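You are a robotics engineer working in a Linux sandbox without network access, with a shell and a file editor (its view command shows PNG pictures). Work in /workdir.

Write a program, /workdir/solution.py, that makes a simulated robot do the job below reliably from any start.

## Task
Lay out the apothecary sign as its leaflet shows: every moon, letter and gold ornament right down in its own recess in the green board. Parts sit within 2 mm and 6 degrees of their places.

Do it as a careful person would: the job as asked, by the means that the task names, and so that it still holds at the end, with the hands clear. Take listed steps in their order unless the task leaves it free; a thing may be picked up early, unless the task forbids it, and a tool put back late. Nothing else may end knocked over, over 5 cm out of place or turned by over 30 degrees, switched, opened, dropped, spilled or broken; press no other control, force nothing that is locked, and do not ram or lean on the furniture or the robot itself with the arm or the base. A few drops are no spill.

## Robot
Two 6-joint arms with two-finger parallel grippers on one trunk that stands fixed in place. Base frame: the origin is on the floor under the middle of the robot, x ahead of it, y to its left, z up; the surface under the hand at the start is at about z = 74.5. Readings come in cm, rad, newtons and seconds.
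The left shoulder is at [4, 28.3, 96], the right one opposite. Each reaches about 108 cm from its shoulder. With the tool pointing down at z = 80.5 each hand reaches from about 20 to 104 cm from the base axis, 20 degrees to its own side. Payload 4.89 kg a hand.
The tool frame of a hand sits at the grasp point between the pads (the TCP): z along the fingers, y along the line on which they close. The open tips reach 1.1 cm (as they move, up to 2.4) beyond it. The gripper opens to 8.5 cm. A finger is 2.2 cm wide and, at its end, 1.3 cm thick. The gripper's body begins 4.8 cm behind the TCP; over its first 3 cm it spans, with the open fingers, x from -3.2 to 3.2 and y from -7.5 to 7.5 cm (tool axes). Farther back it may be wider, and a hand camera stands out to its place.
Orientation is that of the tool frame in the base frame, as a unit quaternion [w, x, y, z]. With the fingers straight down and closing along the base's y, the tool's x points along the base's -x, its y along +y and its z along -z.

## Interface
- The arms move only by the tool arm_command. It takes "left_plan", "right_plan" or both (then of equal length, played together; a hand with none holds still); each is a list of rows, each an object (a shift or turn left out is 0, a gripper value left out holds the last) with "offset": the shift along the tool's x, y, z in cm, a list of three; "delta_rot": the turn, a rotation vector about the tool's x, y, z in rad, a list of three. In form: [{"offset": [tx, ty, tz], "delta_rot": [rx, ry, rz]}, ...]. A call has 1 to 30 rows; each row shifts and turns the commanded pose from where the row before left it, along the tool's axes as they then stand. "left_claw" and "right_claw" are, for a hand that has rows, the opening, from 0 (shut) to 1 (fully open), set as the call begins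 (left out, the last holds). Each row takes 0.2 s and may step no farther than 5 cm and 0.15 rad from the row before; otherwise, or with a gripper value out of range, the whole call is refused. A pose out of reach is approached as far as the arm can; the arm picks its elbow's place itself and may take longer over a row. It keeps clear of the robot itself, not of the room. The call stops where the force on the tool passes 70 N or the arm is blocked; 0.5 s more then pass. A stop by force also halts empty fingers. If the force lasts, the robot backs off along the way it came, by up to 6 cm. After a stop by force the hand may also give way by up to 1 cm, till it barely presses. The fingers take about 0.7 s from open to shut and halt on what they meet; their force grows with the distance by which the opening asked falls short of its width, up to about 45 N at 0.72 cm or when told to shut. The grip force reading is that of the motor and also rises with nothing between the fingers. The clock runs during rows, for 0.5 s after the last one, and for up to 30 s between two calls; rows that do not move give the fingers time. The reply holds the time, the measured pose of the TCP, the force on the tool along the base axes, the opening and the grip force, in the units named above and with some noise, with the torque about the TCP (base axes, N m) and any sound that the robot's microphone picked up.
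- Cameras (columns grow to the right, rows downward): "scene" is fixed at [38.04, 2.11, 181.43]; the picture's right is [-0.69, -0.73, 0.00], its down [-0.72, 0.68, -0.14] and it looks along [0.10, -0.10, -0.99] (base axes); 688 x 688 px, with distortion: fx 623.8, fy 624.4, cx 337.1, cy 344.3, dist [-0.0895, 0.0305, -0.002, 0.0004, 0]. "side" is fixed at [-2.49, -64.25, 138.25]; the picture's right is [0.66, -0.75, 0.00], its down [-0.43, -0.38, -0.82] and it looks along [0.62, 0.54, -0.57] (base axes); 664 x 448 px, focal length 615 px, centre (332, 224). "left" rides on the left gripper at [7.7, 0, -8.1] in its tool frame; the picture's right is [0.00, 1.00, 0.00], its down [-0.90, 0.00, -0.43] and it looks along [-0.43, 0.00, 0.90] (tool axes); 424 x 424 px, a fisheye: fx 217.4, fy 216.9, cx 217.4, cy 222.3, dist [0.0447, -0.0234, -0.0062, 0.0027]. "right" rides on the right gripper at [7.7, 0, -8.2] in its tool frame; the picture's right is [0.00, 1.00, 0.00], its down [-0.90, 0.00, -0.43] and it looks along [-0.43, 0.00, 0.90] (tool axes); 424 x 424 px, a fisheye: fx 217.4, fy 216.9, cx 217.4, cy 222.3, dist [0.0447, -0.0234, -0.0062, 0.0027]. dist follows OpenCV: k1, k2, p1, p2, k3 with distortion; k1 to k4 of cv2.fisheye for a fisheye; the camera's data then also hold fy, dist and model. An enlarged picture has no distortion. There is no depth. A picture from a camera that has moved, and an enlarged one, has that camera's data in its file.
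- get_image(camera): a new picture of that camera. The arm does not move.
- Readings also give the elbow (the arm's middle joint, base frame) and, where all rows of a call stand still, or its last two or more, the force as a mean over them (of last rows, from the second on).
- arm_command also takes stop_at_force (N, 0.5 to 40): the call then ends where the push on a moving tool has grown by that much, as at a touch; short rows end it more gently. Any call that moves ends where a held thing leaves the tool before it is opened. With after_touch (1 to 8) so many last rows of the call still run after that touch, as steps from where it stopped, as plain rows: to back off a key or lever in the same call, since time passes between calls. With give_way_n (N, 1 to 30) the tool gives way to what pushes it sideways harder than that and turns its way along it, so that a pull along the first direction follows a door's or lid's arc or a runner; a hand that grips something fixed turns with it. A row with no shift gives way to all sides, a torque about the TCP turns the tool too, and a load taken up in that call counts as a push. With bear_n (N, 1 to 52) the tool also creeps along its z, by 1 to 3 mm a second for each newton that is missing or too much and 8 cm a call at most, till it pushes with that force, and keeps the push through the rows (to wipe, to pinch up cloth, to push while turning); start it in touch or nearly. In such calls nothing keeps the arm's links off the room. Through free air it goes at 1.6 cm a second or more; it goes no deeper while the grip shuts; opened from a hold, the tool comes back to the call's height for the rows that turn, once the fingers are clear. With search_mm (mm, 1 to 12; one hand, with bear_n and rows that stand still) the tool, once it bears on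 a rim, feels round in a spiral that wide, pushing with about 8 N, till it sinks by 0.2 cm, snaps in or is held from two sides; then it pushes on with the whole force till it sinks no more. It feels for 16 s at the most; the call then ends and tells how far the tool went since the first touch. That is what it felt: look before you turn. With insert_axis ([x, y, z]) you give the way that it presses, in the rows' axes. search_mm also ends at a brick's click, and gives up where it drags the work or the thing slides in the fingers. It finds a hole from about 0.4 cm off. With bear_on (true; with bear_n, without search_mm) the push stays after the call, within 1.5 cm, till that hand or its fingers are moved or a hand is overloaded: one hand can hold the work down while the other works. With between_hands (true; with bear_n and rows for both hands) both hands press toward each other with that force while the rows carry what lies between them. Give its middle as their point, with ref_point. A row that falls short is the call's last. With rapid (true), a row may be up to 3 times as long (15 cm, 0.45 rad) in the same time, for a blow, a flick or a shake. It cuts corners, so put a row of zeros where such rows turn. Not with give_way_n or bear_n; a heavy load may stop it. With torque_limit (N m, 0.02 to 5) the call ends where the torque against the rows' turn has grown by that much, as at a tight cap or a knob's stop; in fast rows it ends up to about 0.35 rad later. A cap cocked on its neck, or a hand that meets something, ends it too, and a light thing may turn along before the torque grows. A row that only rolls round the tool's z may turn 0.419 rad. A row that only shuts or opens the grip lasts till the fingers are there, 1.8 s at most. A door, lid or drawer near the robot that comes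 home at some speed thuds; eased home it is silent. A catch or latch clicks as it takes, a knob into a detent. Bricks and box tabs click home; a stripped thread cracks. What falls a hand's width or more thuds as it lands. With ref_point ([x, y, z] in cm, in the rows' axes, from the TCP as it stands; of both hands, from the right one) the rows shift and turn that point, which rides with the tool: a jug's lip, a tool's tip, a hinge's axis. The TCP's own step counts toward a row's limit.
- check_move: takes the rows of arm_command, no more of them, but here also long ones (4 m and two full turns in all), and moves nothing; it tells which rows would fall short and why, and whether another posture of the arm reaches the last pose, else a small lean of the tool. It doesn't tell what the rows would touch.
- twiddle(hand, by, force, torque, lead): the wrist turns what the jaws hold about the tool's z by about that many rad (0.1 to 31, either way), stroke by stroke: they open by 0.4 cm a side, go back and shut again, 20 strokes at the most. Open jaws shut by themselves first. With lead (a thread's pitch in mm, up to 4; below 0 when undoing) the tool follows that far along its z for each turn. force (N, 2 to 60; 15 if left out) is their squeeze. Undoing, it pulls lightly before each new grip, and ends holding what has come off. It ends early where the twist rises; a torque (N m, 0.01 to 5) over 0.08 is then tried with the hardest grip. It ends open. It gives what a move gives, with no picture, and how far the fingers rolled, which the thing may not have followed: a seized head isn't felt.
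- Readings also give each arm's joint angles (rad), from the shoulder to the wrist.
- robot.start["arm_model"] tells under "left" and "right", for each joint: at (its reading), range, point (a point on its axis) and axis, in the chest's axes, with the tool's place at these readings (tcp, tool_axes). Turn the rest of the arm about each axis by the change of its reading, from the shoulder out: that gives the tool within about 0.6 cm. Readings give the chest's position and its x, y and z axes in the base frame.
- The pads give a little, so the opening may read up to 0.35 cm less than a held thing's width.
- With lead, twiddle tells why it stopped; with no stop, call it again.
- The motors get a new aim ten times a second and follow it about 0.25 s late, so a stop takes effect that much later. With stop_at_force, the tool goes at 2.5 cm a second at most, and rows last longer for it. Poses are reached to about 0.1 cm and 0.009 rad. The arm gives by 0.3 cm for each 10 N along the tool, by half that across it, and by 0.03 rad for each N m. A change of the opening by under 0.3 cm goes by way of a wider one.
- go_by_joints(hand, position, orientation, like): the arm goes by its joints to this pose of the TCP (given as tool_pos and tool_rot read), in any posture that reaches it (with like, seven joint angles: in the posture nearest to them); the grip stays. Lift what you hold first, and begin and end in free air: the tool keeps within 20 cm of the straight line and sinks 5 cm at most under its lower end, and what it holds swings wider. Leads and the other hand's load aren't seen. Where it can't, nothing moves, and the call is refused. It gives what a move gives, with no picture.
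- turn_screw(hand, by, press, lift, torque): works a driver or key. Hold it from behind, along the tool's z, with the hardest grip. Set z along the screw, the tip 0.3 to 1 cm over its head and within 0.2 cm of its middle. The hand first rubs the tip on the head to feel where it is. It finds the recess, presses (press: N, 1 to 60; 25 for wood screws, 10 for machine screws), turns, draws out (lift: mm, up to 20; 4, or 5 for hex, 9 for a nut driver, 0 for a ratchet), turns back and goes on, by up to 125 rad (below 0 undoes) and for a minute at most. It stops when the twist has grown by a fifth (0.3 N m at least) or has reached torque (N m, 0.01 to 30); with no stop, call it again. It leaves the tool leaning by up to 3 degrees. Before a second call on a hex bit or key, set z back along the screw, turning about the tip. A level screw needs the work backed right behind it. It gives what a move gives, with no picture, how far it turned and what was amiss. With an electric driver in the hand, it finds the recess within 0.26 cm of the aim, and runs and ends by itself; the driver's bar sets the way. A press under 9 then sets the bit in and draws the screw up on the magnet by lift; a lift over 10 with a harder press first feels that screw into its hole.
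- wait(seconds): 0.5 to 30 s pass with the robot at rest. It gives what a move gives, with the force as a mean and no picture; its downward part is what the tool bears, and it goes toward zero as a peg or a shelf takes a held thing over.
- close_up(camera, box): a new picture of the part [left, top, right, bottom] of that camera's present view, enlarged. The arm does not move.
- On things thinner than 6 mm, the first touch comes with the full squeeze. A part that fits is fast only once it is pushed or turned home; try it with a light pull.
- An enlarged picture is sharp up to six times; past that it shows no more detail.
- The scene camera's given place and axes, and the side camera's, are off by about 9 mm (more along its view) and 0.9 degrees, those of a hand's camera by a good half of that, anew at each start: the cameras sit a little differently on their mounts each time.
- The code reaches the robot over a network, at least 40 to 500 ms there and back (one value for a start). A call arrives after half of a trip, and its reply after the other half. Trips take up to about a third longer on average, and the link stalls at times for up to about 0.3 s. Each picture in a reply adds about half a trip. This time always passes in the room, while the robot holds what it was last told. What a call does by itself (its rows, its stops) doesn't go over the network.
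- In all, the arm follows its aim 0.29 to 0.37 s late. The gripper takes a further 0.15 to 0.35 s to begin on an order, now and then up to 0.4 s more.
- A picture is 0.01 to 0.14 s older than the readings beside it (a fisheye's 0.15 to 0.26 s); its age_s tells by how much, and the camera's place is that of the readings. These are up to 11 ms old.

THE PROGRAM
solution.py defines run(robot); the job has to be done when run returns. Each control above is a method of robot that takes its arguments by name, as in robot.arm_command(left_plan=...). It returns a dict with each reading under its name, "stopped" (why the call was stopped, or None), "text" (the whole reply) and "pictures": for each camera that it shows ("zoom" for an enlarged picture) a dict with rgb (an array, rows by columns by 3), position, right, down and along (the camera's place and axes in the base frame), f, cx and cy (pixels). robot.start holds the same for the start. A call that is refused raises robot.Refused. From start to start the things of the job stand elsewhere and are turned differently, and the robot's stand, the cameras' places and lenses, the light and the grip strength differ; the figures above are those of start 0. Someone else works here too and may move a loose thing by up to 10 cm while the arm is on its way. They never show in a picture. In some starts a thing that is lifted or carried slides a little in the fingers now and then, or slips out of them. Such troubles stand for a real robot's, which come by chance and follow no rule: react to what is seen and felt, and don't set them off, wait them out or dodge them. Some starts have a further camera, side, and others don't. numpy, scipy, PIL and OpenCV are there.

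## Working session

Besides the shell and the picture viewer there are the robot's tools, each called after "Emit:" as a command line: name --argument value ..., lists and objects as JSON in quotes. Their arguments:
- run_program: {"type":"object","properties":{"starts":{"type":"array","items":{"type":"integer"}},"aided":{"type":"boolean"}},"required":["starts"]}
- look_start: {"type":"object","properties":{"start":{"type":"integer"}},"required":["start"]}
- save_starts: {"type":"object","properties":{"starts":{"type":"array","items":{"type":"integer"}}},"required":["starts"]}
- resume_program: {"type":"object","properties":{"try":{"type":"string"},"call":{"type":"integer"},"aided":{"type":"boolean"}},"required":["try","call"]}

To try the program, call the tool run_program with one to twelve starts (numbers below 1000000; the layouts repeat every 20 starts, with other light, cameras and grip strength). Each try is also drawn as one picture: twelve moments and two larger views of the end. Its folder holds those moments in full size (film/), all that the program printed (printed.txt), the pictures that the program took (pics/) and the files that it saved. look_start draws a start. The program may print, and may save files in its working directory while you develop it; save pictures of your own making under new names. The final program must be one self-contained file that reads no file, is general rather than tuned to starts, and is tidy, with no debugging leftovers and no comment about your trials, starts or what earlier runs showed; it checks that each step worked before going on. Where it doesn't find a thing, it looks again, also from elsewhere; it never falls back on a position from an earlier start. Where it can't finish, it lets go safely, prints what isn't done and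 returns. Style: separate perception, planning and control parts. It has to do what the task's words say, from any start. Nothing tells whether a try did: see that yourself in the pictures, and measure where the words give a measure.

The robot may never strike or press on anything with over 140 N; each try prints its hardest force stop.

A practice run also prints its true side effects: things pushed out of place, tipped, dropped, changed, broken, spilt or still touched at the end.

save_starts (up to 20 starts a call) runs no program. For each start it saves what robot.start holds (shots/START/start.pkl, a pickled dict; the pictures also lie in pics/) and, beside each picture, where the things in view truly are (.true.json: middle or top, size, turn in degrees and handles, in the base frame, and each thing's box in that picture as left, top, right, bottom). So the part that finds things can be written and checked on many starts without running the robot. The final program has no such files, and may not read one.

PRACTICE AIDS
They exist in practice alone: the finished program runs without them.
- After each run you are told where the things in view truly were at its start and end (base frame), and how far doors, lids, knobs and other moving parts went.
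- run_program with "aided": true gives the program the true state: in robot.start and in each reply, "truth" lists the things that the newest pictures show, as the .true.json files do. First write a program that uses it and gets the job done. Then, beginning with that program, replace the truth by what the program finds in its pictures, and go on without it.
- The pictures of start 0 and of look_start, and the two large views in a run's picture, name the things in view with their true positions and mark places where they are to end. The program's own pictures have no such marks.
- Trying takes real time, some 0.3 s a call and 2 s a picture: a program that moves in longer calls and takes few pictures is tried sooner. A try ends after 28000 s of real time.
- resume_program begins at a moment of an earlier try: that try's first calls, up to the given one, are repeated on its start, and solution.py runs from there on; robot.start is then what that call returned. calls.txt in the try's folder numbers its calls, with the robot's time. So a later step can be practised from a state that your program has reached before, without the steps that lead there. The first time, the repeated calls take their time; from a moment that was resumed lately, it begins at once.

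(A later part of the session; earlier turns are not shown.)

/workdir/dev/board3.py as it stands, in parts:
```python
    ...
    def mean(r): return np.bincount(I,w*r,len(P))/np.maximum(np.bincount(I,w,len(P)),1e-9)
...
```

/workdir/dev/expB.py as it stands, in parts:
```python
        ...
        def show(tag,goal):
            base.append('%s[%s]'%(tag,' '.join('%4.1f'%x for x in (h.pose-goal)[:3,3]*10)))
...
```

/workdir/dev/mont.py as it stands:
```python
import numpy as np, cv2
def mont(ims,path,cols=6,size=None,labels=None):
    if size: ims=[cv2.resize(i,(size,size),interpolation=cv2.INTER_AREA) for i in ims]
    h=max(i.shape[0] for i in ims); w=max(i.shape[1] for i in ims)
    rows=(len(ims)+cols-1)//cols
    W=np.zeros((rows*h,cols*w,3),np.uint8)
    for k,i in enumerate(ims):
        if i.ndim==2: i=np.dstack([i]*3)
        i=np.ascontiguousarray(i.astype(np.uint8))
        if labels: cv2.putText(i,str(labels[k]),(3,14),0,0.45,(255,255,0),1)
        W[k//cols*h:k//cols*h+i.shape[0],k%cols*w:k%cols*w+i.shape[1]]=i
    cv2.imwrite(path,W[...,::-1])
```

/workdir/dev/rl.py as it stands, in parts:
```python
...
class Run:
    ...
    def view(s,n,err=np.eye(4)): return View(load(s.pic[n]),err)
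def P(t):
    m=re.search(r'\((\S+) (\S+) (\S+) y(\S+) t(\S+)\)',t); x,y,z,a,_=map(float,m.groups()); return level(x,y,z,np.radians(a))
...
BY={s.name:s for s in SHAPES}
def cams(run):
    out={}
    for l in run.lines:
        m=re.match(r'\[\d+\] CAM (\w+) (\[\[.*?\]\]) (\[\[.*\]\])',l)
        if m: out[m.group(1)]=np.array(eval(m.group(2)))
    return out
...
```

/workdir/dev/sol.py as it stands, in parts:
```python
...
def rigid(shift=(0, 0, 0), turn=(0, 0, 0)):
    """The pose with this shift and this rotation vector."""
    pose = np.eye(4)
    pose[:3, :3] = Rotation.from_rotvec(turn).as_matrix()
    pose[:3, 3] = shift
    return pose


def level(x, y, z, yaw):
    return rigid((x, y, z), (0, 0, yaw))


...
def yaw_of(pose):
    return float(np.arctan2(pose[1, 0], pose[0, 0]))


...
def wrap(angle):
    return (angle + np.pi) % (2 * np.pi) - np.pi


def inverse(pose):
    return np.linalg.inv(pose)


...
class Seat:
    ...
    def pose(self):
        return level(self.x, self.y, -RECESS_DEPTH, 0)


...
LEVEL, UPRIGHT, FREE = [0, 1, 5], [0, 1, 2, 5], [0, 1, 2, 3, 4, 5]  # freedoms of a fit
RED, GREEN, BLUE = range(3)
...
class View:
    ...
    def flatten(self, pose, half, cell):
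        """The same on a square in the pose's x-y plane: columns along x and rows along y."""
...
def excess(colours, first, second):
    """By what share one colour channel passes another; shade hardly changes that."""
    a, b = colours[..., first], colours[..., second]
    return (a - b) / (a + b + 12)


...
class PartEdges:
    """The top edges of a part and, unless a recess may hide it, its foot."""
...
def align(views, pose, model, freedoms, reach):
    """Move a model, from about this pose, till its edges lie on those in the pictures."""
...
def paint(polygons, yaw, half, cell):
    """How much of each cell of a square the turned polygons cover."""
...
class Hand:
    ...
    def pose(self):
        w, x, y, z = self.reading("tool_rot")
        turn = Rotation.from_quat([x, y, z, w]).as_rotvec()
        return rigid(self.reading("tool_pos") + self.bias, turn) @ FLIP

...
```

Emit:
run_program --starts '[14,7,9]'

```text
start 14: the program ran to its end; ended at 1341 s after 620 calls; force stops 0; side effects: none; picture: runs/014_start14/film.png
truly, at the start (base frame, cm): recessed sign board middle [68.3, 6.2, 75.2], turned -102.0 degrees; full moon middle [52.3, 45.8, 75.1], turned -69.0 degrees; gibbous moon middle [49.0, -23.3, 75.1], turned 14.0 degrees; half moon middle [60.3, -32.7, 75.1], turned 177.0 degrees; thick crescent moon middle [52.6, 31.1, 75.1], turned -75.0 degrees; crescent moon middle [64.7, -18.3, 75.1], turned 72.0 degrees; thin crescent moon middle [61.9, 39.6, 75.1], turned 98.0 degrees; sign letter a middle [73.3, 45.2, 75.1], turned -152.0 degrees; sign letter f middle [60.2, 29.9, 75.1], turned -69.0 degrees; sign letter a middle [66.2, -34.4, 75.1], turned -77.0 degrees; sign letter e middle [60.8, 44.7, 75.1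], turned -135.0 degrees; sign letter r middle [56.0, 36.0, 75.1], turned -101.0 degrees; sign letter i middle [74.1, -31.1, 75.1], turned -47.0 degrees; sign letter e middle [62.5, -26.5, 75.1], turned -94.0 degrees; sign letter s middle [56.6, -22.4, 75.1], turned -161.0 degrees; gold scroll middle [80.0, -19.3, 75.2], turned 88.0 degrees
truly, at the end (base frame, cm): recessed sign board middle [68.3, 6.2, 75.2], turned -102.0 degrees; full moon middle [64.4, 20.3, 75.7], turned -24.0 degrees; gibbous moon middle [63.9, 15.5, 75.7], turned -103.0 degrees; half moon middle [63.0, 10.3, 75.7], turned -103.0 degrees; thick crescent moon middle [61.9, 5.3, 75.7], turned -102.0 degrees; crescent moon middle [60.7, 0.2, 75.7], turned -102.0 degrees; thin crescent moon middle [59.0, -4.7, 75.7], turned -102.0 degrees; sign letter a middle [69.2, 12.7, 75.7], turned -102.0 degrees; sign letter f middle [69.8, 15.8, 75.7], turned -102.0 degrees; sign letter a middle [72.5, 5.3, 75.7], turned -101.0 degrees; sign letter e middle [68.4, 9.3, 75.7], turned -102.0 degrees; sign letter r middle [67.8, 6.1, 75.7], turned -102.0 degrees; sign letter i middle [67.1, 3.2, 75.7], turned 78.0 degrees; sign letter e middle [66.5, 0.5, 75.7], turned -102.0 degrees; sign letter s middle [65.7, -3.3, 75.7], turned -102.0 degrees; gold scroll middle [81.1, -20.2, 75.2], turned -102.0 degrees
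d
    self.reply = self.robot.arm_command(**{f"{self.side}_plan": rows}, **options)
                 ~~~~~~~~~~~~~~~~~~~~~~^^^^^^^^^^^^^^^^^^^^^^^^^^^^^^^^^^^^^^^^^^
  File "solution.py", line 1578, in g
    if _n[0]>_LIMIT: raise _Over()
                     ^^^^^^^^^^^^^
<run_path>._Over

cpu 110
...................................................................................................
...................................................................................................
...................................................................................................
...................................................................................................
...................................................................................................
...................................................................................................
...................................................................................................
...................................................................................................
...................................................................................................
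...................................................................................................
...................................................................................................
...................................................................................................
...................................................................................................
...................................................................................................
...................................................................................................
...................................................................................................
...................................................................................................
...................................................................................................
...................................................................................................
...................................................................................................
...................................................................................................
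...................................................................................................

start 7: the program ran to its end; ended at 998 s after 528 calls; force stops 0; side effects: none; picture: runs/014_start7/film.png
truly, at the start (base frame, cm): recessed sign board middle [57.1, -11.8, 75.2], turned 1.0 degrees; full moon middle [41.4, 29.8, 75.1], turned -77.0 degrees; gibbous moon middle [51.1, -41.0, 75.1], turned -44.0 degrees; half moon middle [40.9, -37.7, 75.1], turned -170.0 degrees; thick crescent moon middle [47.3, 6.6, 75.1], turned 53.0 degrees; crescent moon middle [51.5, -33.0, 75.1], turned -35.0 degrees; thin crescent moon middle [40.5, 6.4, 75.1], turned -88.0 degrees; sign letter a middle [70.5, 27.2, 75.1], turned -96.0 degrees; sign letter f middle [49.2, 13.0, 75.1], turned -48.0 degrees; sign letter a middle [49.2, -47.9, 75.1], turned -84.0 degrees; sign letter e middle [41.7, 15.3, 75.1], turned -81.0 degrees; sign letter r middle [50.9, 28.4, 75.1], turned -143.0 degrees; sign letter i middle [81.7, -41.6, 75.1], turned -172.0 degrees; sign letter e middle [72.8, -36.5, 75.1], turned 32.0 degrees; sign letter s middle [44.6, -31.7, 75.1], turned -102.0 degrees; gold scroll middle [60.8, -32.8, 75.2], turned 103.0 degrees
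truly, at the end (base frame, cm): recessed sign board middle [57.0, -11.9, 75.2], turned 1.0 degrees; full moon middle [44.2, -18.9, 75.7], turned -106.0 degrees; gibbous moon middle [49.0, -18.2, 75.7], turned 2.0 degrees; half moon middle [54.2, -17.9, 75.7], turned 1.0 degrees; thick crescent moon middle [59.4, -17.8, 75.7], turned 2.0 degrees; crescent moon middle [64.6, -17.9, 75.7], turned 1.0 degrees; thin crescent moon middle [69.8, -18.3, 75.7], turned 2.0 degrees; sign letter a middle [56.9, -7.5, 75.7], turned 2.0 degrees; sign letter f middle [47.4, -12.6, 75.7], turned 2.0 degrees; sign letter a middle [50.5, -12.6, 75.7], turned 1.0 degrees; sign letter e middle [54.0, -12.4, 75.7], turned 1.0 degrees; sign letter r middle [57.2, -12.3, 75.7], turned 1.0 degrees; sign letter i middle [60.1, -12.3, 75.7], turned -179.0 degrees; sign letter e middle [63.0, -12.3, 75.7], turned 1.0 degrees; sign letter s middle [66.9, -12.2, 75.7], turned 1.0 degrees; gold scroll middle [47.1, -6.7, 75.8], turned 1.0 degrees
0 t0.0) None
[521] PLAN gold crest (61.15 3.21 74.50 y-16.0 t0.0) None
[523] PLAN gold crest (61.15 3.22 74.50 y-16.0 t0.0) None
[525] PLAN gold crest (61.15 3.21 74.50 y-16.0 t0.0) None
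[527] PLAN gold crest (61.15 3.21 74.50 y-16.0 t0.0) None
Not done: the gold crest is not in its recess.
cpu 142
...................................................................................................
...................................................................................................
...................................................................................................
...................................................................................................
...................................................................................................
...................................................................................................
...................................................................................................
...................................................................................................
...................................................................................................
...................................................................................................
...................................................................................................
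...................................................................................................
...................................................................................................
...................................................................................................
...................................................................................................
...................................................................................................
...................................................................................................
...................................................................................................
...................................................................................................
...................................................................................................
...................................................................................................
...................................................................................................

start 9: the program ran to its end; ended at 1050 s after 505 calls; force stops 0; side effects: none; picture: runs/014_start9/film.png
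truly, at the start (base frame, cm): recessed sign board middle [69.0, 2.7, 75.2], turned -90.0 degrees; full moon middle [54.4, 40.6, 75.1], turned -60.0 degrees; gibbous moon middle [54.6, -27.6, 75.1], turned 168.0 degrees; half moon middle [74.1, -30.7, 75.1], turned 43.0 degrees; thick crescent moon middle [52.5, 27.2, 75.1], turned -74.0 degrees; crescent moon middle [61.3, -26.2, 75.1], turned 124.0 degrees; thin crescent moon middle [62.4, 25.7, 75.1], turned 14.0 degrees; sign letter a middle [77.9, 40.9, 75.1], turned 146.0 degrees; sign letter f middle [60.5, 30.5, 75.1], turned -86.0 degrees; sign letter a middle [60.3, -35.4, 75.1], turned -103.0 degrees; sign letter e middle [65.9, 43.9, 75.1], turned 151.0 degrees; sign letter r middle [54.1, 33.2, 75.1], turned 20.0 degrees; sign letter i middle [89.5, -33.1, 75.1], turned 60.0 degrees; sign letter e middle [69.2, -24.6, 75.1], turned -177.0 degrees; sign letter s middle [58.0, -19.2, 75.1], turned 62.0 degrees; gold scroll middle [79.7, -22.1, 75.2], turned -66.0 degrees
truly, at the end (base frame, cm): recessed sign board middle [69.0, 2.7, 75.2], turned -90.0 degrees; full moon middle [62.2, 15.8, 75.7], turned 178.0 degrees; gibbous moon middle [62.8, 10.9, 75.7], turned -91.0 degrees; half moon middle [63.0, 5.7, 75.7], turned -91.0 degrees; thick crescent moon middle [63.0, 0.5, 75.7], turned -90.0 degrees; crescent moon middle [62.8, -4.7, 75.7], turned -90.0 degrees; thin crescent moon middle [62.2, -9.9, 75.7], turned -90.0 degrees; sign letter a middle [68.5, 9.3, 75.7], turned -90.0 degrees; sign letter f middle [68.5, 12.4, 75.7], turned -89.0 degrees; sign letter a middle [73.3, 2.8, 75.7], turned -90.0 degrees; sign letter e middle [68.5, 5.9, 75.7], turned -90.0 degrees; sign letter r middle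 [68.5, 2.5, 75.7], turned -90.0 degrees; sign letter i middle [68.5, -0.4, 75.7], turned 90.0 degrees; sign letter e middle [68.5, -3.1, 75.7], turned -90.0 degrees; sign letter s middle [68.5, -7.1, 75.7], turned -89.0 degrees; gold scroll middle [74.4, 12.6, 75.8], turned -90.0 degrees
6.18 y-89.6 t0.0) q0.81
[504] leaflet (86.33 -5.33 74.52 y-86.9 t0.0)
[505] review (69.04 2.79 75.62 y-89.7 t0.0) [] 0.94/0.3 0.95/0.6 0.96/0.2 0.91/0.0 0.92/0.1 0.93/0.3 0.92/0.1 0.92/0.7 0.91/0.9 0.92/0.4 0.95/0.4 0.92/0.7 0.91/0.4 0.59/1.9 0.81/0.8 0.61/1.1 0.92/0.1
The sign is laid out.
cpu 106
...................................................................................................
...................................................................................................
...................................................................................................
...................................................................................................
...................................................................................................
...................................................................................................
...................................................................................................
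...................................................................................................
...................................................................................................
...................................................................................................
...................................................................................................
...................................................................................................
...................................................................................................
...................................................................................................
...................................................................................................
...................................................................................................
...................................................................................................
...................................................................................................
...................................................................................................
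...................................................................................................
...................................................................................................
...................................................................................................
```

```bash
cd /workdir; python3 dev/odd.py '014_*'
```

```text
== runs/014_start14
[64]   measure right half moon (63.07 10.32 75.16 y-101.9 t3.8) d [-1.0 -0.8 0.6] l 0.86
[106] PLAN thin crescent (61.91 39.73 74.50 y97.8 t0.0) left g(-0.11 0.00 2.99 y-90.0 t0.0) w0.98 o1.98 m0.72 s-3.90 ASIDE
[110]   free_spot (63.13 38.88 74.50 y-102.3 t0.0)
[114]   TOUCH 3 [0.3 0.2] short 2.8 [-0.1 -0.1 0.4]
[116]   PUT DOWN
[118] PLAN thin crescent (63.11 38.93 74.50 y-101.1 t0.0) left g(-0.11 0.00 2.99 y90.0 t0.0) w0.98 o1.98 m0.72 s-0.61
[125]   board (68.36 6.24 75.60 y-102.2 t0.0) q0.85 n353 d [1.8 0.1]
[135]   measure left thin crescent (59.06 -4.71 75.09 y-102.6 t5.9) d [-0.3 -0.8 -0.0] l 0.84
[135]   NOT SEATED
[142]   measure right thin crescent (59.35 -4.59 74.84 y-103.7 t7.3) d [4.8 0.3 -7.6] l 0.85
[142]   NOT SEATED
[142] PLAN thin crescent (59.35 -4.59 74.84 y-103.7 t7.3) right g(-0.11 0.00 2.99 y90.0 t0.0) w0.98 o2.23 m0.72 s-1.15
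[146]   GRIP z-aim 1.7 -> 1.9 w 1.0 [-1.3 -1.7 3.2]
[146]   free_spot (56.13 -14.12 74.50 y-102.2 t0.0)
[150]   TOUCH 3 [0.5 -0.1] short 0.5 [0.1 0.3 -0.0]
[152]   PUT DOWN
[171]   measure right thin crescent (59.09 -4.27 75.12 y-103.1 t14.2) d [-0.8 3.2 0.2] l 0.76
[154] PLAN thin crescent (56.00 -14.05 74.50 y-99.9 t0.0) right g(-0.11 0.00 2.99 y90.0 t0.0) w0.98 o1.98 m0.72 s-1.06
[171]   NOT SEATED
[177]   measure right thin crescent (59.14 -4.55 74.99 y-102.3 t2.1) d [2.8 0.5 4.9] l 0.89
[273]   lower 12 [-0.3 -0.6] short 0.7 [0.4 2.4 -0.0]
[319] PLAN letter E (60.78 44.76 74.50 y-134.7 t0.0) left g(-0.75 0.00 2.88 y180.0 t0.0) w3.30 o4.30 m0.79 s-1.34
[323]   GRIP z-aim 0.6 -> -0.4 w 3.26 [-0.0 0.1 0.1]
[403] PLAN left gold scroll (80.01 -19.32 74.50 y87.0 t0.0) right g(-0.06 0.63 2.86 y-146.0 t0.0) w3.43 o4.43 m0.78 s-4.04 ASIDE
[407]   free_spot (79.13 -20.12 74.50 y-102.3 t0.0)
[411]   TOUCH 3 [0.7 -0.5] short 3.0 [-0.0 0.1 0.4]
[413]   PUT DOWN
[415] PLAN left gold scroll (79.21 -20.11 74.50 y-102.7 t0.0) right g(-0.06 0.63 2.86 y34.0 t0.0) w3.43 o4.43 m0.78 s-4.05 ASIDE
[419]   free_spot (80.13 -20.12 74.50 y-102.3 t0.0)
[423]   TOUCH 3 [0.2 -0.3] short 3.0 [0.1 -0.1 0.2]
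[425]   PUT DOWN
[427] PLAN left gold scroll (80.19 -20.15 74.50 y-102.9 t0.0) right g(-0.06 0.63 2.86 y34.0 t0.0) w3.43 o4.43 m0.78 s-4.05 ASIDE
[431]   free_spot (81.13 -20.12 74.50 y-102.3 t0.0)
[435]   TOUCH 3 [0.2 -0.3] short 2.8 [-0.1 -0.1 0.1]
[437]   PUT DOWN
[439] PLAN left gold scroll (81.21 -20.17 74.50 y-102.5 t0.0) right g(-0.06 0.63 2.86 y34.0 t0.0) w3.43 o4.43 m0.78 s-4.06 ASIDE
[443]   free_spot (81.13 -20.12 74.50 y-102.3 t0.0)
[447]   TOUCH 3 [-0.4 0.2] short 2.7 [-0.3 -0.1 -0.1]
[449]   PUT DOWN
[451] PLAN left gold scroll (81.13 -20.12 74.50 y-102.9 t0.0) right g(-0.06 0.63 2.86 y34.0 t0.0) w3.43 o4.43 m0.78 s-4.06 ASIDE
[455]   free_spot (81.13 -20.12 74.50 y-102.3 t0.0)
[459]   TOUCH 3 [0.4 -0.2] short 3.0 [-0.2 -0.0 0.1]
[461]   PUT DOWN
[463] PLAN left gold scroll (81.20 -20.14 74.50 y-102.5 t0.0) right g(-0.06 0.63 2.86 y34.0 t0.0) w3.43 o4.43 m0.78 s-4.06 ASIDE
[467]   free_spot (81.13 -20.12 74.50 y-102.3 t0.0)
[471]   TOUCH 3 [0.3 0.0] short 2.8 [-0.1 -0.1 0.5]
[473]   PUT DOWN
[475] PLAN left gold scroll (81.19 -20.10 74.50 y-102.9 t0.0) right g(-0.06 0.63 2.86 y34.0 t0.0) w3.43 o4.43 m0.78 s-4.06 ASIDE
[479]   free_spot (81.13 -20.12 74.50 y-102.3 t0.0)
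[483]   TOUCH 3 [-0.4 -0.4] short 2.8 [0.1 0.1 -0.2]
[485]   PUT DOWN
[512] review (68.33 6.22 75.60 y-102.5 t0.0) ['letter A', 'left gold scroll', 'right gold scroll'] min l 0.55 max d 2.3
[519]   measure left letter A (72.54 5.41 75.13 y-101.6 t0.4) d [2.8 0.1 -4.6] l 0.89
[522] PLAN left gold scroll (81.12 -20.13 74.50 y-102.6 t0.0) right g(-0.06 0.63 2.86 y34.0 t0.0) w3.43 o4.43 m0.78 s-4.06 ASIDE
[526]   free_spot (81.13 -20.12 74.50 y-102.5 t0.0)
[530]   TOUCH 3 [-0.3 0.2] short 3.0 [-0.2 -0.1 0.1]
[532]   PUT DOWN
[534] PLAN left gold scroll (81.12 -20.07 74.50 y-102.8 t0.0) right g(-0.06 0.63 2.86 y34.0 t0.0) w3.43 o4.43 m0.78 s-4.06 ASIDE
[538]   free_spot (81.13 -20.12 74.50 y-102.5 t0.0)
[542]   TOUCH 3 [-0.5 0.2] short 3.0 [0.1 0.3 0.4]
[544]   PUT DOWN
[546] PLAN left gold scroll (81.12 -20.09 74.50 y-102.9 t0.0) right g(-0.06 0.63 2.86 y34.0 t0.0) w3.43 o4.43 m0.78 s-4.06 ASIDE
[550]   free_spot (81.13 -20.12 74.50 y-102.5 t0.0)
[554]   TOUCH 3 [-0.3 0.2] short 2.8 [0.0 -0.1 -0.0]
[556]   PUT DOWN
[558] PLAN left gold scroll (81.14 -20.10 74.50 y-102.6 t0.0) right g(-0.06 0.63 2.86 y34.0 t0.0) w3.43 o4.43 m0.78 s-4.06 ASIDE
[562]   free_spot (81.13 -20.12 74.50 y-102.5 t0.0)
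[566]   TOUCH 3 [0.4 -0.2] short 2.9 [-0.3 -0.1 -0.1]
[568]   PUT DOWN
[570] PLAN left gold scroll (81.22 -20.15 74.50 y-103.0 t0.0) right g(-0.06 0.63 2.86 y34.0 t0.0) w3.43 o4.43 m0.78 s-4.06 ASIDE
[574]   free_spot (81.13 -20.12 74.50 y-102.5 t0.0)
[578]   TOUCH 3 [0.0 -0.1] short 2.9 [-0.3 0.1 0.1]
[580]   PUT DOWN
[582] PLAN left gold scroll (81.18 -20.10 74.50 y-102.8 t0.0) right g(-0.06 0.63 2.86 y34.0 t0.0) w3.43 o4.43 m0.78 s-4.06 ASIDE
[586]   free_spot (81.13 -20.12 74.50 y-102.5 t0.0)
[590]   TOUCH 3 [0.0 -0.4] short 3.1 [0.0 -0.2 0.0]
[592]   PUT DOWN
[594] PLAN left gold scroll (81.17 -20.16 74.50 y-103.0 t0.0) right g(-0.06 0.63 2.86 y34.0 t0.0) w3.43 o4.43 m0.78 s-4.06 ASIDE
[598]   free_spot (81.13 -20.12 74.50 y-102.5 t0.0)
[602]   TOUCH 3 [-0.2 -0.4] short 2.9 [0.1 -0.1 -0.3]
[604]   PUT DOWN
[610]   measure right right gold scroll (71.54 -4.47 75.23 y-102.2 t3.3) d [1.3 2.5 -3.7] l 0.72 0.78
[617] review (68.33 6.22 75.60 y-102.5 t0.0) ['left gold scroll', 'right gold scroll'] min l 0.56 max d 2.4
[619] PLAN left gold scroll (81.10 -20.16 74.50 y-102.6 t0.0) right g(-0.06 0.63 2.86 y34.0 t0.0) w3.43 o4.43 m0.78 s-4.06 ASIDE

  File "solution.py", line 1500, in do
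    self.fill(seat)
    ~~~~~~~~~^^^^^^
  File "solution.py", line 1471, in fill
    if not self.pick(hand, part, plan):
           ~~~~~~~~~^^^^^^^^^^^^^^^^^^
  File "solution.py", line 1538, in g
    r=f(*a,**k)
  File "solution.py", line 1327, in pick
    and hand.move(raised(pose, 1.5), pace=2) and hand.lower(pose[2, 3], 4, pace=0.25)):
        ~~~~~~~~~^^^^^^^^^^^^^^^^^^^^^^^^^^^
  File "solution.py", line 1538, in g
    r=f(*a,**k)
  File "solution.py", line 1083, in move
    self.follow(poses, opening)
    ~~~~~~~~~~~^^^^^^^^^^^^^^^^
  File "solution.py", line 1072, in follow
    if all(self.command(rows[first:first + ROWS_PER_CALL], opening, **options)
       ~~~^^^^^^^^^^^^^^^^^^^^^^^^^^^^^^^^^^^^^^^^^^^^^^^^^^^^^^^^^^^^^^^^^^^^
           for first in range(0, len(rows), ROWS_PER_CALL)):
           ^^^^^^^^^^^^^^^^^^^^^^^^^^^^^^^^^^^^^^^^^^^^^^^^
  File "solution.py", line 1072, in <genexpr>
    if all(self.command(rows[first:first + ROWS_PER_CALL], opening, **options)
           ~~~~~~~~~~~~^^^^^^^^^^^^^^^^^^^^^^^^^^^^^^^^^^^^^^^^^^^^^^^^^^^^^^^
  File "solution.py", line 1538, in g
    r=f(*a,**k)
  File "solution.py", line 1064, in command
    self.reply = self.robot.arm_command(**{f"{self.side}_plan": rows}, **options)
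                 ~~~~~~~~~~~~~~~~~~~~~~^^^^^^^^^^^^^^^^^^^^^^^^^^^^^^^^^^^^^^^^^^
  File "solution.py", line 1578, in g
    if _n[0]>_LIMIT: raise _Over()
                     ^^^^^^^^^^^^^
<run_path>._Over

cpu 110
== runs/014_start7
[54]   SLID hold (-0.28 0.03 -3.02 y-90.2 t0.1) l0.61 d [-2.5 0.3] -0.1 w 2.16 26.5
[45] PLAN half moon (40.91 -37.63 74.50 y-170.0 t0.0) right g(0.00 -0.00 2.96 y90.0 t0.0) w2.20 o3.20 m0.90 s-0.11
[54]   INSERT FAILED
[54]   free_spot (40.82 -1.45 74.50 y1.1 t0.0)
[57]   TOUCH 3 [0.3 -1.2] short 4.4 [-0.0 -0.1 0.2]
[59]   PUT DOWN
[100] PLAN full moon (41.25 29.81 74.50 y0.2 t0.0) left g(-0.00 0.00 2.73 y30.0 t0.0) w4.40 o5.40 m0.64 s-0.51
[120]   MOVE MISSED (40.55 6.57 84.50 y2.7 t0.0) (40.09 6.49 84.12 y2.7 t0.4)
[134]   lower 12 [-0.3 0.2] short 0.9 [2.2 0.7 0.4]
[139]   measure right thin crescent (69.53 -18.30 75.08 y0.6 t7.6) d [-1.7 -0.7 -0.1] l 0.82
[121] PLAN thin crescent (40.50 6.44 74.50 y-87.5 t0.0) right g(-0.11 0.00 2.99 y90.0 t0.0) w0.98 o1.98 m0.72 s-0.65
[139]   NOT SEATED
[145]   measure right thin crescent (69.67 -18.22 75.11 y2.6 t3.8) d [-0.7 2.2 6.2] l 0.87
[156]   hold (-0.04 -0.12 -3.00 y-88.8 t0.1) l0.43 d [1.3 0.2] 1.0 w 1.31 18.1
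[159]   lower 12 [0.7 1.1] short 2.0 [-1.6 -0.6 4.6]
[180]   hold (0.23 0.09 -2.96 y90.0 t0.1) l0.49 d [1.3 -0.1] 0.0 w 1.76 20.3
[182]   lower 12 [0.4 0.1] short 1.2 [-1.2 -0.0 2.3]
[192]   measure right thick crescent (59.41 -17.63 75.08 y2.5 t3.3) d [-0.2 0.3 -0.1] l 0.90
[206]   lower 12 [0.3 -0.7] short 0.9 [1.2 2.0 0.7]
[224]   lower 12 [0.1 -0.2] short 0.2 [-0.1 2.6 2.0]
[261]   hold (-0.02 0.02 -2.89 y0.0 t0.1) l0.15 d [0.3 0.1] 0.0 w 3.28 22.5
[263]   lower 12 [-0.1 0.7] short 0.6 [-0.6 -1.5 2.5]
[276] PLAN letter R (50.80 28.47 74.50 y-143.1 t0.0) left g(0.00 0.00 2.88 y180.0 t0.0) w3.30 o4.30 m0.76 s-0.69
[283]   board (56.96 -11.91 75.60 y1.1 t0.0) q0.59 n312 d [-0.6 -1.4]
[287]   lower 12 [0.4 0.7] short 0.8 [-0.2 -2.2 2.5]
[299] PLAN letter E (41.65 15.37 74.50 y-81.4 t0.0) left g(-0.75 0.00 2.88 y0.0 t0.0) w3.30 o4.30 m0.79 s-1.21
[303]   GRIP z-aim 0.9 -> -0.0 w 3.28 [-0.0 -0.1 -0.0]
[318] PLAN letter F (49.14 13.07 74.50 y-48.3 t0.0) left g(-0.90 0.00 2.88 y0.0 t0.0) w3.30 o4.30 m0.51 s-0.79
[322]   GRIP z-aim -1.4 -> -1.4 w 3.27 [-0.1 0.2 -0.1]
[349]   lower 12 [-0.2 0.4] short 0.3 [0.2 -2.7 0.8]
[367]   lower 12 [-0.3 -0.9] short 0.9 [-0.7 2.1 3.6]
[369]   SLID hold (-0.44 -0.09 -2.89 y4.1 t0.1) l0.50 d [-2.3 -0.1] 0.1 w 4.79 26.5
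[356] PLAN gold crest (78.39 24.42 74.50 y-43.6 t0.0) left g(0.01 0.10 2.90 y-4.0 t0.0) w4.80 o5.80 m-0.15 s-2.81
[369]   INSERT FAILED
[369]   free_spot (62.82 6.55 74.50 y1.4 t0.0)
[371]   STOP stopped in row 7 (left hand): the held thing left the tool; the commanded pose is now the  w 4.03 (63.09 6.59 80.27 y-2.6 t0.3)
[374]   LOST
[374]   PUT DOWN
[376]   SPOT True 5 left gold crest (62.64 6.53 74.50 y1.5 t0.0) -> (61.16 3.23 74.50 y-16.1 t0.0)
[376] PLAN gold crest (61.16 3.23 74.50 y-16.1 t0.0) None
[378] PLAN gold crest (61.18 3.22 74.50 y-16.0 t0.0) None
[380] PLAN gold crest (61.18 3.20 74.50 y-16.0 t0.0) None
[382] PLAN gold crest (61.18 3.20 74.50 y-16.0 t0.0) None
[384] PLAN gold crest (61.16 3.22 74.50 y-16.0 t0.0) None
[386] PLAN gold crest (61.16 3.22 74.50 y-16.0 t0.0) None
[401]   lower 12 [0.1 0.2] short 2.1 [-1.1 -0.6 2.2]
[411]   measure right left gold scroll (46.95 -6.58 75.19 y0.6 t9.2) d [-0.6 -0.1 1.0] l 0.73
[418] PLAN right gold scroll (60.46 15.85 74.50 y-107.3 t0.0) left g(0.09 0.67 2.85 y-34.0 t0.0) w3.52 o4.52 m0.66 s-0.86
[423]   STOP stopped in row 4 (left hand): the held thing left the tool; the commanded pose is now the  w 2.71 (60.83 15.51 80.23 y-141.2 t0.1)
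[427]   LOST
[430]   SPOT False 5 right right gold scroll (71.11 -9.13 74.50 y0.9 t0.0) -> (71.11 -9.13 74.50 y0.9 t0.0)
[436]   MEASURE FAILED right right gold scroll (61.17 1.65 75.60 y11.9 t0.0) d [0.0 0.0 0.0] l 0.42 0.42
[440]   MEASURE FAILED right right gold scroll (66.68 -6.17 74.50 y0.9 t0.0) d [0.0 0.0 0.0] l 0.04
[440]   SPOT False 14 right right gold scroll (71.11 -9.13 74.50 y0.9 t0.0) -> (71.11 -9.13 74.50 y0.9 t0.0)
[451] SURVEY 2 []
[463]   SLID hold (-0.66 0.82 -2.97 y-148.9 t0.0) l0.52 d [-3.8 2.1] -2.5 w 3.23 16.4
[453] PLAN right gold scroll (59.83 16.36 74.50 y-108.8 t0.0) right g(0.09 0.67 2.85 y146.0 t0.0) w3.52 o4.52 m0.66 s-1.28
[463]   INSERT FAILED
[463]   free_spot (63.82 11.55 74.50 y0.8 t0.0)
[466]   TOUCH 3 [0.6 0.1] short 7.0 [0.1 0.1 0.5]
[468]   PUT DOWN
[488]   measure left right gold scroll (66.72 -6.03 74.87 y1.6 t8.9) d [0.5 0.6 -2.3] l 0.71
[495] review (57.01 -11.82 75.60 y1.1 t0.0) ['gold crest'] min l 0.48 max d 1.4
[497] PLAN gold crest (61.16 3.22 74.50 y-16.0 t0.0) None
[500] PLAN gold crest (61.16 3.24 74.50 y-16.0 t0.0) None
[502] PLAN gold crest (61.16 3.22 74.50 y-16.0 t0.0) None
[504] PLAN gold crest (61.17 3.22 74.50 y-16.0 t0.0) None
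[506] PLAN gold crest (61.17 3.22 74.50 y-16.0 t0.0) None
[508] PLAN gold crest (61.19 3.20 74.50 y-16.0 t0.0) None
[510] PLAN gold crest (61.19 3.21 74.50 y-16.0 t0.0) None
[513] review (57.01 -11.82 75.60 y1.1 t0.0) ['gold crest'] min l 0.50 max d 1.4
[515] PLAN gold crest (61.17 3.24 74.50 y-16.0 t0.0) None
[517] PLAN gold crest (61.17 3.23 74.50 y-16.0 t0.0) None
[519] PLAN gold crest (61.16 3.21 74.50 y-16.0 t0.0) None
[521] PLAN gold crest (61.15 3.21 74.50 y-16.0 t0.0) None
[523] PLAN gold crest (61.15 3.22 74.50 y-16.0 t0.0) None
[525] PLAN gold crest (61.15 3.21 74.50 y-16.0 t0.0) None
[527] PLAN gold crest (61.15 3.21 74.50 y-16.0 t0.0) None
Not done: the gold crest is not in its recess.
cpu 142
== runs/014_start9
[115]   lower 12 [-0.0 -0.0] short -0.3 [-0.8 -0.1 2.1]
[128] PLAN crescent (61.40 -26.18 74.52 y124.2 t0.0) right g(-0.14 0.00 2.99 y90.0 t0.0) w1.33 o2.33 m0.76 s-0.68
[134]   STOP stopped in row 13 (right hand): the held thing left the tool; the commanded pose is now th w 0.39 (65.35 -13.87 80.54 y-63.3 t0.3)
[135]   MOVE MISSED (68.29 -4.46 80.47 y0.2 t0.1) (65.33 -13.90 80.53 y-63.8 t0.3)
[138]   LOST
[140]   SPOT True 5 right crescent (65.24 -14.06 74.52 y-153.5 t0.0) -> (63.69 -19.18 74.52 y171.4 t0.0)
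[157]   measure right crescent (62.83 -4.70 75.01 y-89.5 t1.4) d [-0.4 -0.4 -1.1] l 0.92
[200] PLAN letter A (77.90 40.94 74.52 y146.2 t0.0) left g(-0.18 -1.02 2.92 y110.0 t0.0) w2.80 o3.80 m0.70 s-0.93
[206]   STOP stopped in row 18 (left hand): the held thing left the tool; the commanded pose is now the w 1.87 (72.65 11.44 80.35 y20.0 t0.3)
[209]   LOST
[211]   SPOT False 5 left letter A (73.72 11.31 74.52 y-89.9 t0.0) -> (73.72 11.31 74.52 y-89.9 t0.0)
[213]   SPOT True 14 left letter A (73.72 11.31 74.52 y-89.9 t0.0) -> (74.03 19.99 74.52 y-107.6 t0.0)
[302]   lower 12 [0.5 -0.2] short 1.3 [-0.5 0.4 2.4]
[306]   lower 12 [0.6 -0.0] short 1.4 [-1.4 0.7 3.2]
[291] PLAN letter E (65.98 43.95 74.52 y151.4 t0.0) left g(-0.75 0.00 2.88 y180.0 t0.0) w3.30 o4.30 m0.79 s-1.43
[312]   GRIP z-aim 0.3 -> -0.8 w 3.64 [0.0 0.0 0.0]
[338] PLAN letter A (60.32 -35.33 74.52 y-103.4 t0.0) right g(-0.33 -0.60 2.92 y110.0 t0.0) w2.79 o3.79 m0.17 s-1.43
[344]   STOP stopped in row 11 (right hand): the held thing left the tool; the commanded pose is now th w 1.91 (69.17 -14.27 80.53 y13.7 t0.2)
[345]   MOVE MISSED (77.99 5.16 80.38 y20.5 t0.2) (69.12 -14.47 80.55 y13.6 t0.1)
[348]   LOST
[350]   SPOT False 5 right letter A (69.61 -14.86 74.52 y-96.3 t0.0) -> (69.61 -14.86 74.52 y-96.3 t0.0)
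[352]   SPOT True 14 right letter A (69.61 -14.86 74.52 y-96.3 t0.0) -> (65.51 -24.82 74.52 y-91.2 t0.0)
[385]   lower 12 [0.1 -0.1] short 1.0 [-1.0 1.3 2.4]
[387]   SLID hold (-0.31 -0.09 -2.93 y3.8 t0.2) l0.48 d [-3.4 -0.1] 0.2 w 4.81 19.6
[372] PLAN gold crest (80.39 30.59 74.52 y-15.8 t0.0) left g(0.01 0.10 2.90 y-4.0 t0.0) w4.80 o5.80 m-0.15 s-2.99
[387]   INSERT FAILED
[387]   free_spot (78.64 23.49 74.52 y-89.7 t0.0)
[391]   TOUCH 3 [0.1 0.3] short 2.9 [-0.2 0.0 0.1]
[393]   PUT DOWN
[395] PLAN gold crest (78.56 22.99 74.52 y-90.2 t0.0) left g(0.01 0.10 2.90 y176.0 t0.0) w4.80 o5.80 m-0.15 s-3.37
[401]   STOP stopped in row 8 (left hand): the held thing left the tool; the commanded pose is now the  w 3.92 (79.16 8.31 80.35 y86.4 t0.1)
[404]   LOST
[406]   SPOT False 5 left gold crest (79.06 8.40 74.52 y-89.6 t0.0) -> (79.06 8.40 74.52 y-89.6 t0.0)
[412]   measure left gold crest (77.89 16.97 74.95 y-88.5 t11.0) d [-1.0 -1.8 4.3] l 0.62 0.62
[412]   SPOT True 14 left gold crest (79.06 8.40 74.52 y-89.6 t0.0) -> (77.89 16.97 74.95 y-88.5 t11.0)
[412]   NOT SEATED
[412] PLAN gold crest (77.89 16.97 74.95 y-88.5 t11.0) left g(0.01 0.10 2.90 y-4.0 t0.0) w4.80 o6.18 m-0.15 s-3.84
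[416]   GRIP z-aim 0.7 -> -0.1 w 4.75 [-0.2 0.1 0.1]
[416]   free_spot (77.64 23.49 74.52 y-89.7 t0.0)
[420]   TOUCH 3 [0.2 -0.4] short 7.4 [0.1 0.2 0.3]
[422]   PUT DOWN
[441]   measure left gold crest (78.67 2.83 75.24 y-90.3 t0.9) d [0.3 -0.4 1.2] l 0.78
[472] PLAN right gold scroll (69.32 34.94 74.52 y117.4 t0.0) left g(0.09 0.67 2.85 y-34.0 t0.0) w3.52 o4.52 m0.66 s-0.96
[485]   GRIP z-aim 0.9 -> -0.3 w 3.83 [0.1 -0.2 -0.0]
[489]   measure left right gold scroll (74.52 -6.96 75.26 y-89.5 t3.9) d [0.1 0.2 1.4] l 0.71 0.77
[496] review (69.04 2.79 75.62 y-89.7 t0.0) ['letter A'] min l 0.58 max d 1.9
[502]   measure left letter A (73.33 2.86 75.14 y-89.5 t0.6) d [3.1 0.5 -4.9] l 0.87
[505] review (69.04 2.79 75.62 y-89.7 t0.0) [] min l 0.59 max d 1.9
The sign is laid out.
cpu 106
```

```bash
cd /workdir; for r in 14 7 9; do grep -A3 'measure.*gold' runs/014_start$r/printed.txt | grep -E 'lower|TOUCH 8|measure' | cut -c1-90 | sed 's/measure \(left\|right\)//' ; done; cat > dev/show.py <<'E'
from rl import *
# show.py size cols run:call,call ...
size,cols=int(sys.argv[1]),int(sys.argv[2]); ims=[];lab=[]
for a in sys.argv[3:]:
    n,c=a.split(':'); r=Run(n)
    for k in c.split(','):
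        k=max(x for x in r.pic if x<=int(k)); ims.append(cv2.imread(r.pic[k])[...,::-1]); lab.append(k)
from mont import mont
mont(ims,'/tmp/m.png',cols,size,lab)
E
python3 dev/show.py 380 3 014_start7:365,369,376 014_start9:383,387,412
```

```text
[396]    gold crest (77.77 4.25 75.17 y-102.2 t2.9) d [0.3 0.2 0.8] l 0.72 0.7
[399]   lower 8 [0.2 0.3] short 0.5 [-0.0 0.0 0.1]
[505]    right gold scroll (71.62 -4.49 75.19 y-102.6 t4.4) d [0.4 -0.3 0.9] l
[508]   lower 8 [-0.5 0.5] short 0.7 [-0.2 0.1 0.9]
[610]    right gold scroll (71.54 -4.47 75.23 y-102.2 t3.3) d [1.3 2.5 -3.7] 
[613]   lower 8 [0.5 0.2] short 0.6 [-0.3 0.1 0.9]
[411]    left gold scroll (46.95 -6.58 75.19 y0.6 t9.2) d [-0.6 -0.1 1.0] l 0
[414]   lower 8 [0.6 -0.6] short 0.7 [0.5 -0.2 0.6]
[488]    right gold scroll (66.72 -6.03 74.87 y1.6 t8.9) d [0.5 0.6 -2.3] l 0.
[491]   lower 8 [0.6 1.6] short 1.3 [-0.1 0.0 0.0]
[412]    gold crest (77.89 16.97 74.95 y-88.5 t11.0) d [-1.0 -1.8 4.3] l 0.62 
[441]    gold crest (78.67 2.83 75.24 y-90.3 t0.9) d [0.3 -0.4 1.2] l 0.78
[444]   lower 8 [-0.0 -0.2] short 0.5 [0.1 -0.1 1.9]
[465]    left gold scroll (74.43 12.66 75.16 y-89.8 t6.0) d [-0.4 0.2 0.3] l 
[468]   lower 8 [-0.1 0.2] short 0.9 [-0.1 -0.2 0.3]
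[489]    right gold scroll (74.52 -6.96 75.26 y-89.5 t3.9) d [0.1 0.2 1.4] l 0
[492]   lower 8 [0.3 0.1] short 0.7 [0.0 -0.2 -0.1]
```

View /tmp/m.png

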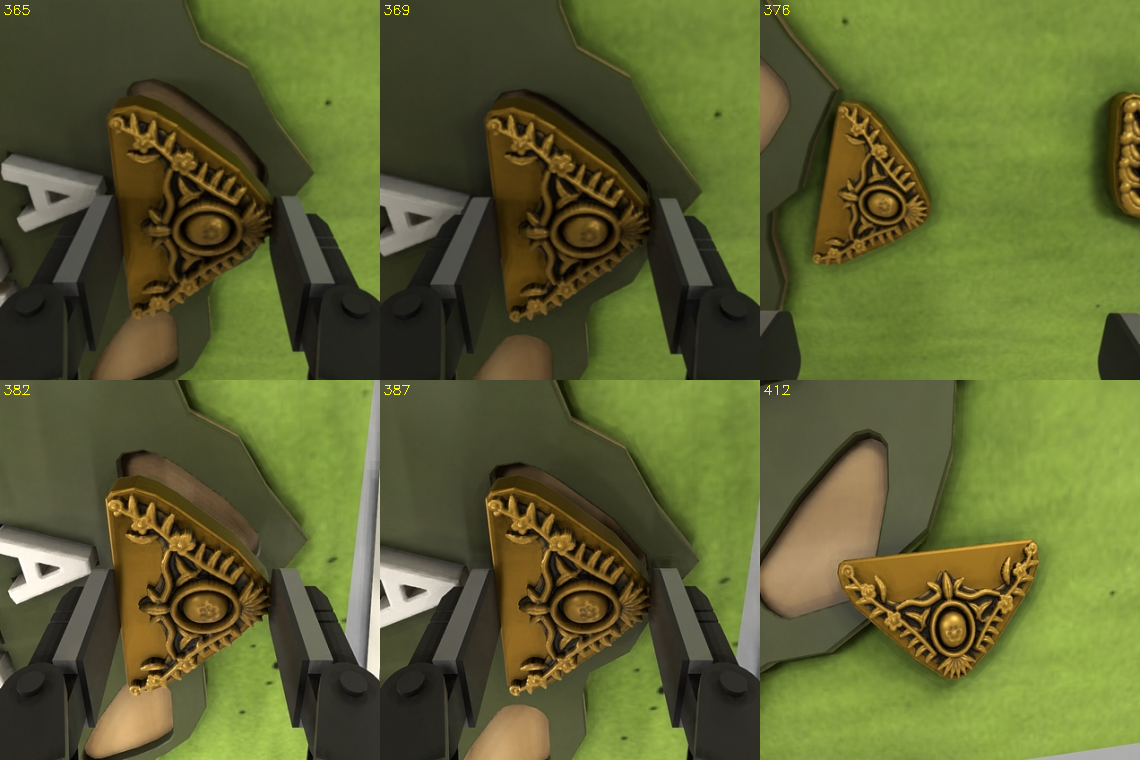

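```bash
cd /workdir; cat > dev/t23.py <<'E'
from rl import *
def mounts(run):
    return {m.group(1):np.array(eval(m.group(3))) for l in run.lines if (m:=re.match(r'\[\d+\] CAM (\w+) (\[\[.*?\]\]) (\[\[.*\]\])',l))}
def holds(run,key='gold'):
    C=cams(run); M=mounts(run); shape=None
    for l in run.lines:
        m=re.match(r'\[\d+\] PLAN (.*?) \(.*\) (left|right) g',l)
        if m: shape,side=BY[m.group(1)],m.group(2)
        m=re.match(r'\[(\d+)\]   (SLID )?hold .* d \[(\S+) (\S+)\] (\S+)',l)
        if m and key in shape.name:
            h=P(l); h=level(h[0,3]-float(m.group(3))/10,h[1,3]-float(m.group(4))/10,h[2,3],yaw_of(h)-np.radians(float(m.group(5))))
            v=run.view(int(m.group(1)),C[side]); yield int(m.group(1)),shape,v,v.reported@inverse(M[side]),h
old=PartEdges.tones
def t1(s,c,_): return np.minimum(excess(c,RED,GREEN),0.35*excess(c,GREEN,BLUE))/0.008
def t2(s,c,_): return np.maximum(np.minimum(excess(c,RED,GREEN),0.35*excess(c,GREEN,BLUE)),0.03)/0.008
def t3(s,c,_): return np.minimum(excess(c,RED,GREEN),0.5*excess(c,GREEN,BLUE)-0.07)/0.008
if __name__=='__main__':
  for name in ['012_start5','012_start16','014_start14','014_start7','014_start9']:
    run=Run(name)
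    for n,shape,v,hp,h in holds(run):
        out=[]
        for t in (old,t1,t2,t3):
            PartEdges.tones=t; f=align([v],hp@h,PartEdges(shape),LEVEL,0.4); r=inverse(hp)@f.pose
            out.append('%4.1f %4.1f %4.1f q%.2f'%(*(r-h)[:2,3]*10,np.degrees(wrap(yaw_of(r)-yaw_of(h))),f.quality))
        print(name[-3:],n,shape.name[:5],' | '.join(out))
E
python3 dev/t23.py
```

```text
rt5 363 gold   0.2  0.3  0.1 q0.51 |  0.3  0.3  0.2 q0.52 |  0.3  0.2  0.2 q0.51 |  1.4  0.1  0.2 q0.59
rt5 383 left   0.1  0.1  0.1 q0.55 |  0.1  0.1  0.1 q0.58 |  0.2  0.2  0.1 q0.52 |  0.3  0.3  0.4 q0.53
rt5 404 right -0.1  1.1 -0.0 q0.53 | -0.1  1.1 -0.1 q0.55 | -0.0  1.3  0.6 q0.48 | -0.0  1.1 -0.0 q0.55
t16 341 gold  -0.5  0.5  0.1 q0.46 | -0.5  0.5  0.1 q0.47 | -0.3  0.7 -0.0 q0.47 | -0.2  0.8 -0.3 q0.51
t16 368 left  -0.8  0.2 -0.6 q0.54 | -0.8  0.1 -0.6 q0.60 | -0.8  0.1 -0.7 q0.55 | -0.8  0.1 -0.7 q0.61
t16 372 left  -0.4 -0.1  0.1 q0.55 | -0.3 -0.1  0.1 q0.54 | -0.3 -0.1 -0.2 q0.51 | -0.3 -0.1 -0.2 q0.56
t16 392 right -0.3  0.9 -1.9 q0.53 | -0.3  0.9 -2.0 q0.54 | -0.3  1.0 -1.8 q0.51 | -0.3  0.9 -1.9 q0.54
t16 396 right -0.4 -0.0 -0.3 q0.61 | -0.4 -0.0 -0.3 q0.59 | -0.3 -0.0 -0.2 q0.57 | -0.4  0.0 -0.2 q0.57
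t14 388 gold  -0.5  0.1  0.0 q0.51 | -0.5  0.1 -0.0 q0.53 | -0.5  0.2  0.0 q0.51 |  0.4  0.4  0.8 q0.57
t14 497 right  0.0  1.1 -0.2 q0.49 |  0.0  1.1 -0.3 q0.51 |  0.0  1.2 -0.0 q0.49 |  0.0  1.1 -0.4 q0.53
rt7 365 gold  -0.6  0.2  0.2 q0.52 | -0.5  0.2  0.2 q0.57 | -0.5  0.3  0.2 q0.56 | -0.0  0.4  0.4 q0.55
rt7 369 gold  -2.3 -0.1  0.1 q0.52 | -2.5 -0.0  0.1 q0.50 | -0.0  0.1 -0.1 q0.53 | -2.4  0.2  0.1 q0.51
rt7 398 left  -0.0  0.2  0.4 q0.51 |  0.0  0.2  0.5 q0.56 |  0.0  0.2  0.3 q0.49 |  0.3  0.3  0.2 q0.54
rt7 403 left  -0.6  0.0  0.1 q0.54 | -0.4  0.1 -0.1 q0.52 | -0.5  0.0  0.0 q0.52 | -0.2  0.2 -0.5 q0.58
rt7 463 right -3.8  2.1 -2.4 q0.45 | -3.7  1.9 -2.9 q0.38 | -0.5  0.5 -6.2 q0.26 | -2.6  0.6 -5.1 q0.39
rt7 480 right  0.1 -0.4 -0.2 q0.43 |  0.2 -0.4 -0.3 q0.46 |  0.2 -0.3 -0.2 q0.41 |  0.8 -0.2 -0.2 q0.46
rt9 382 gold  -0.3  0.2 -0.5 q0.53 | -0.2  0.3 -0.6 q0.53 | -0.0  0.4 -0.8 q0.51 |  1.2  0.6 -0.8 q0.65
rt9 387 gold  -3.4 -0.1  0.2 q0.57 | -3.4 -0.1  0.1 q0.56 |  1.3  0.1  0.2 q0.54 |  1.2  0.1  0.5 q0.59
rt9 433 gold  -0.1  0.2 -0.0 q0.52 | -0.0  0.3 -0.2 q0.54 |  0.1  0.5 -0.4 q0.52 |  1.3  0.6 -0.3 q0.65
rt9 457 left   0.5  0.2 -0.3 q0.56 |  0.5  0.2 -0.3 q0.58 |  0.8  0.4 -0.2 q0.44 |  0.6  0.2 -0.2 q0.61
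rt9 481 right -0.1 -0.4 -0.6 q0.48 | -0.1 -0.4 -0.6 q0.50 | -0.0 -0.3 -0.5 q0.46 |  0.9  0.1  1.1 q0.50
```

```bash
cd /workdir; cat > dev/t24.py <<'E'
from t23 import *
from scipy.optimize import minimize
def follow(v0,p0,v,guess,shape,H):
    cell=0.06
    inside=cv2.erode(paint([shape.outline],0,shape.radius,cell),np.ones((7,7)))>0.5
    def grain(view,pose):
        s=np.log(view.flatten(pose@rigid((0,0,H)),shape.radius,cell)[0].mean(-1)+10)
        s=(cv2.GaussianBlur(s,(0,0),1)-cv2.GaussianBlur(s,(0,0),4))[inside]
        return (s-s.mean())/(s.std()+1e-6)
    a=grain(v0,p0)
    r=minimize(lambda x:-np.mean(a*grain(v,guess@level(x[0],x[1],0,x[2]))),np.zeros(3),method='Nelder-Mead',options=dict(initial_simplex=np.r_[[np.zeros(3)],np.diag([.06,.06,.02])],xatol=.002,fatol=.002))
    return guess@level(r.x[0],r.x[1],0,r.x[2]),-r.fun
for name in ['012_start5','012_start16','014_start14','014_start7','014_start9']:
    run=Run(name); C=cams(run)
    plans=[(int(m.group(1)),P(l),m.group(2)) for l in run.lines if (m:=re.match(r'\[(\d+)\] PLAN .*\) (left|right) g',l))]
    first={}
    for n,shape,v,hp,h in holds(run):
        k,p0,side=[p for p in plans if p[0]<n][-1]; h=first.setdefault(k,h); v0=run.view(k,C[side]); out=[]
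        for H in (1.3,1.4):
            f,q=follow(v0,p0,v,hp@h,shape,H); r=inverse(hp)@f
            out.append('%4.1f %4.1f %4.1f q%.2f'%(*(r-h)[:2,3]*10,np.degrees(wrap(yaw_of(r)-yaw_of(h))),q))
        print(name[-3:],n,shape.name[:5],' | '.join(out))
E
timeout 500 python3 dev/t24.py
```

```text
rt5 363 gold   1.2  0.6  0.3 q0.87 |  0.8  0.6  0.3 q0.87
rt5 383 left   0.2 -0.1 -0.0 q0.91 | -0.2 -0.1  0.0 q0.91
rt5 404 right  0.5  0.8 -0.0 q0.93 |  0.1  0.9 -0.1 q0.94
t16 341 gold   0.4  0.4  0.3 q0.86 |  0.2  0.4  0.2 q0.87
t16 368 left   0.5  0.0 -0.6 q0.80 |  0.2  0.0 -0.5 q0.80
t16 372 left   0.5  0.0 -0.6 q0.80 |  0.2  0.0 -0.5 q0.80
t16 392 right  0.5  1.0 -2.1 q0.95 |  0.2  0.9 -2.2 q0.95
t16 396 right  0.5  1.0 -2.1 q0.95 |  0.2  0.9 -2.1 q0.95
t14 388 gold   0.5 -0.1 -0.4 q0.88 |  0.2 -0.1 -0.4 q0.88
t14 497 right  0.5  1.5 -0.2 q0.89 |  0.1  1.5 -0.2 q0.90
rt7 365 gold   0.0  0.3  0.0 q0.90 | -0.3  0.3 -0.0 q0.90
rt7 369 gold   0.1  0.3  0.0 q0.90 | -0.3  0.3  0.0 q0.90
rt7 398 left   0.3  0.4 -0.1 q0.85 | -0.0  0.4 -0.1 q0.86
rt7 403 left   0.3  0.4 -0.2 q0.84 | -0.0  0.4 -0.2 q0.85
rt7 463 right -4.1  1.8 -3.8 q0.82 |  2.7 -0.2  9.0 q0.30
rt7 480 right  0.5 -0.4 -0.6 q0.93 |  0.2 -0.4 -0.6 q0.94
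rt9 382 gold   1.1  0.1 -0.9 q0.86 |  0.7  0.1 -1.0 q0.87
rt9 387 gold   1.1  0.1 -0.9 q0.86 |  0.7  0.1 -1.0 q0.87
rt9 433 gold   1.1  0.3 -0.6 q0.87 |  0.7  0.3 -0.6 q0.87
rt9 457 left   1.1  0.2 -0.3 q0.95 |  0.7  0.2 -0.3 q0.95
rt9 481 right  0.6 -0.6 -0.7 q0.88 |  0.3 -0.6 -0.7 q0.89
```

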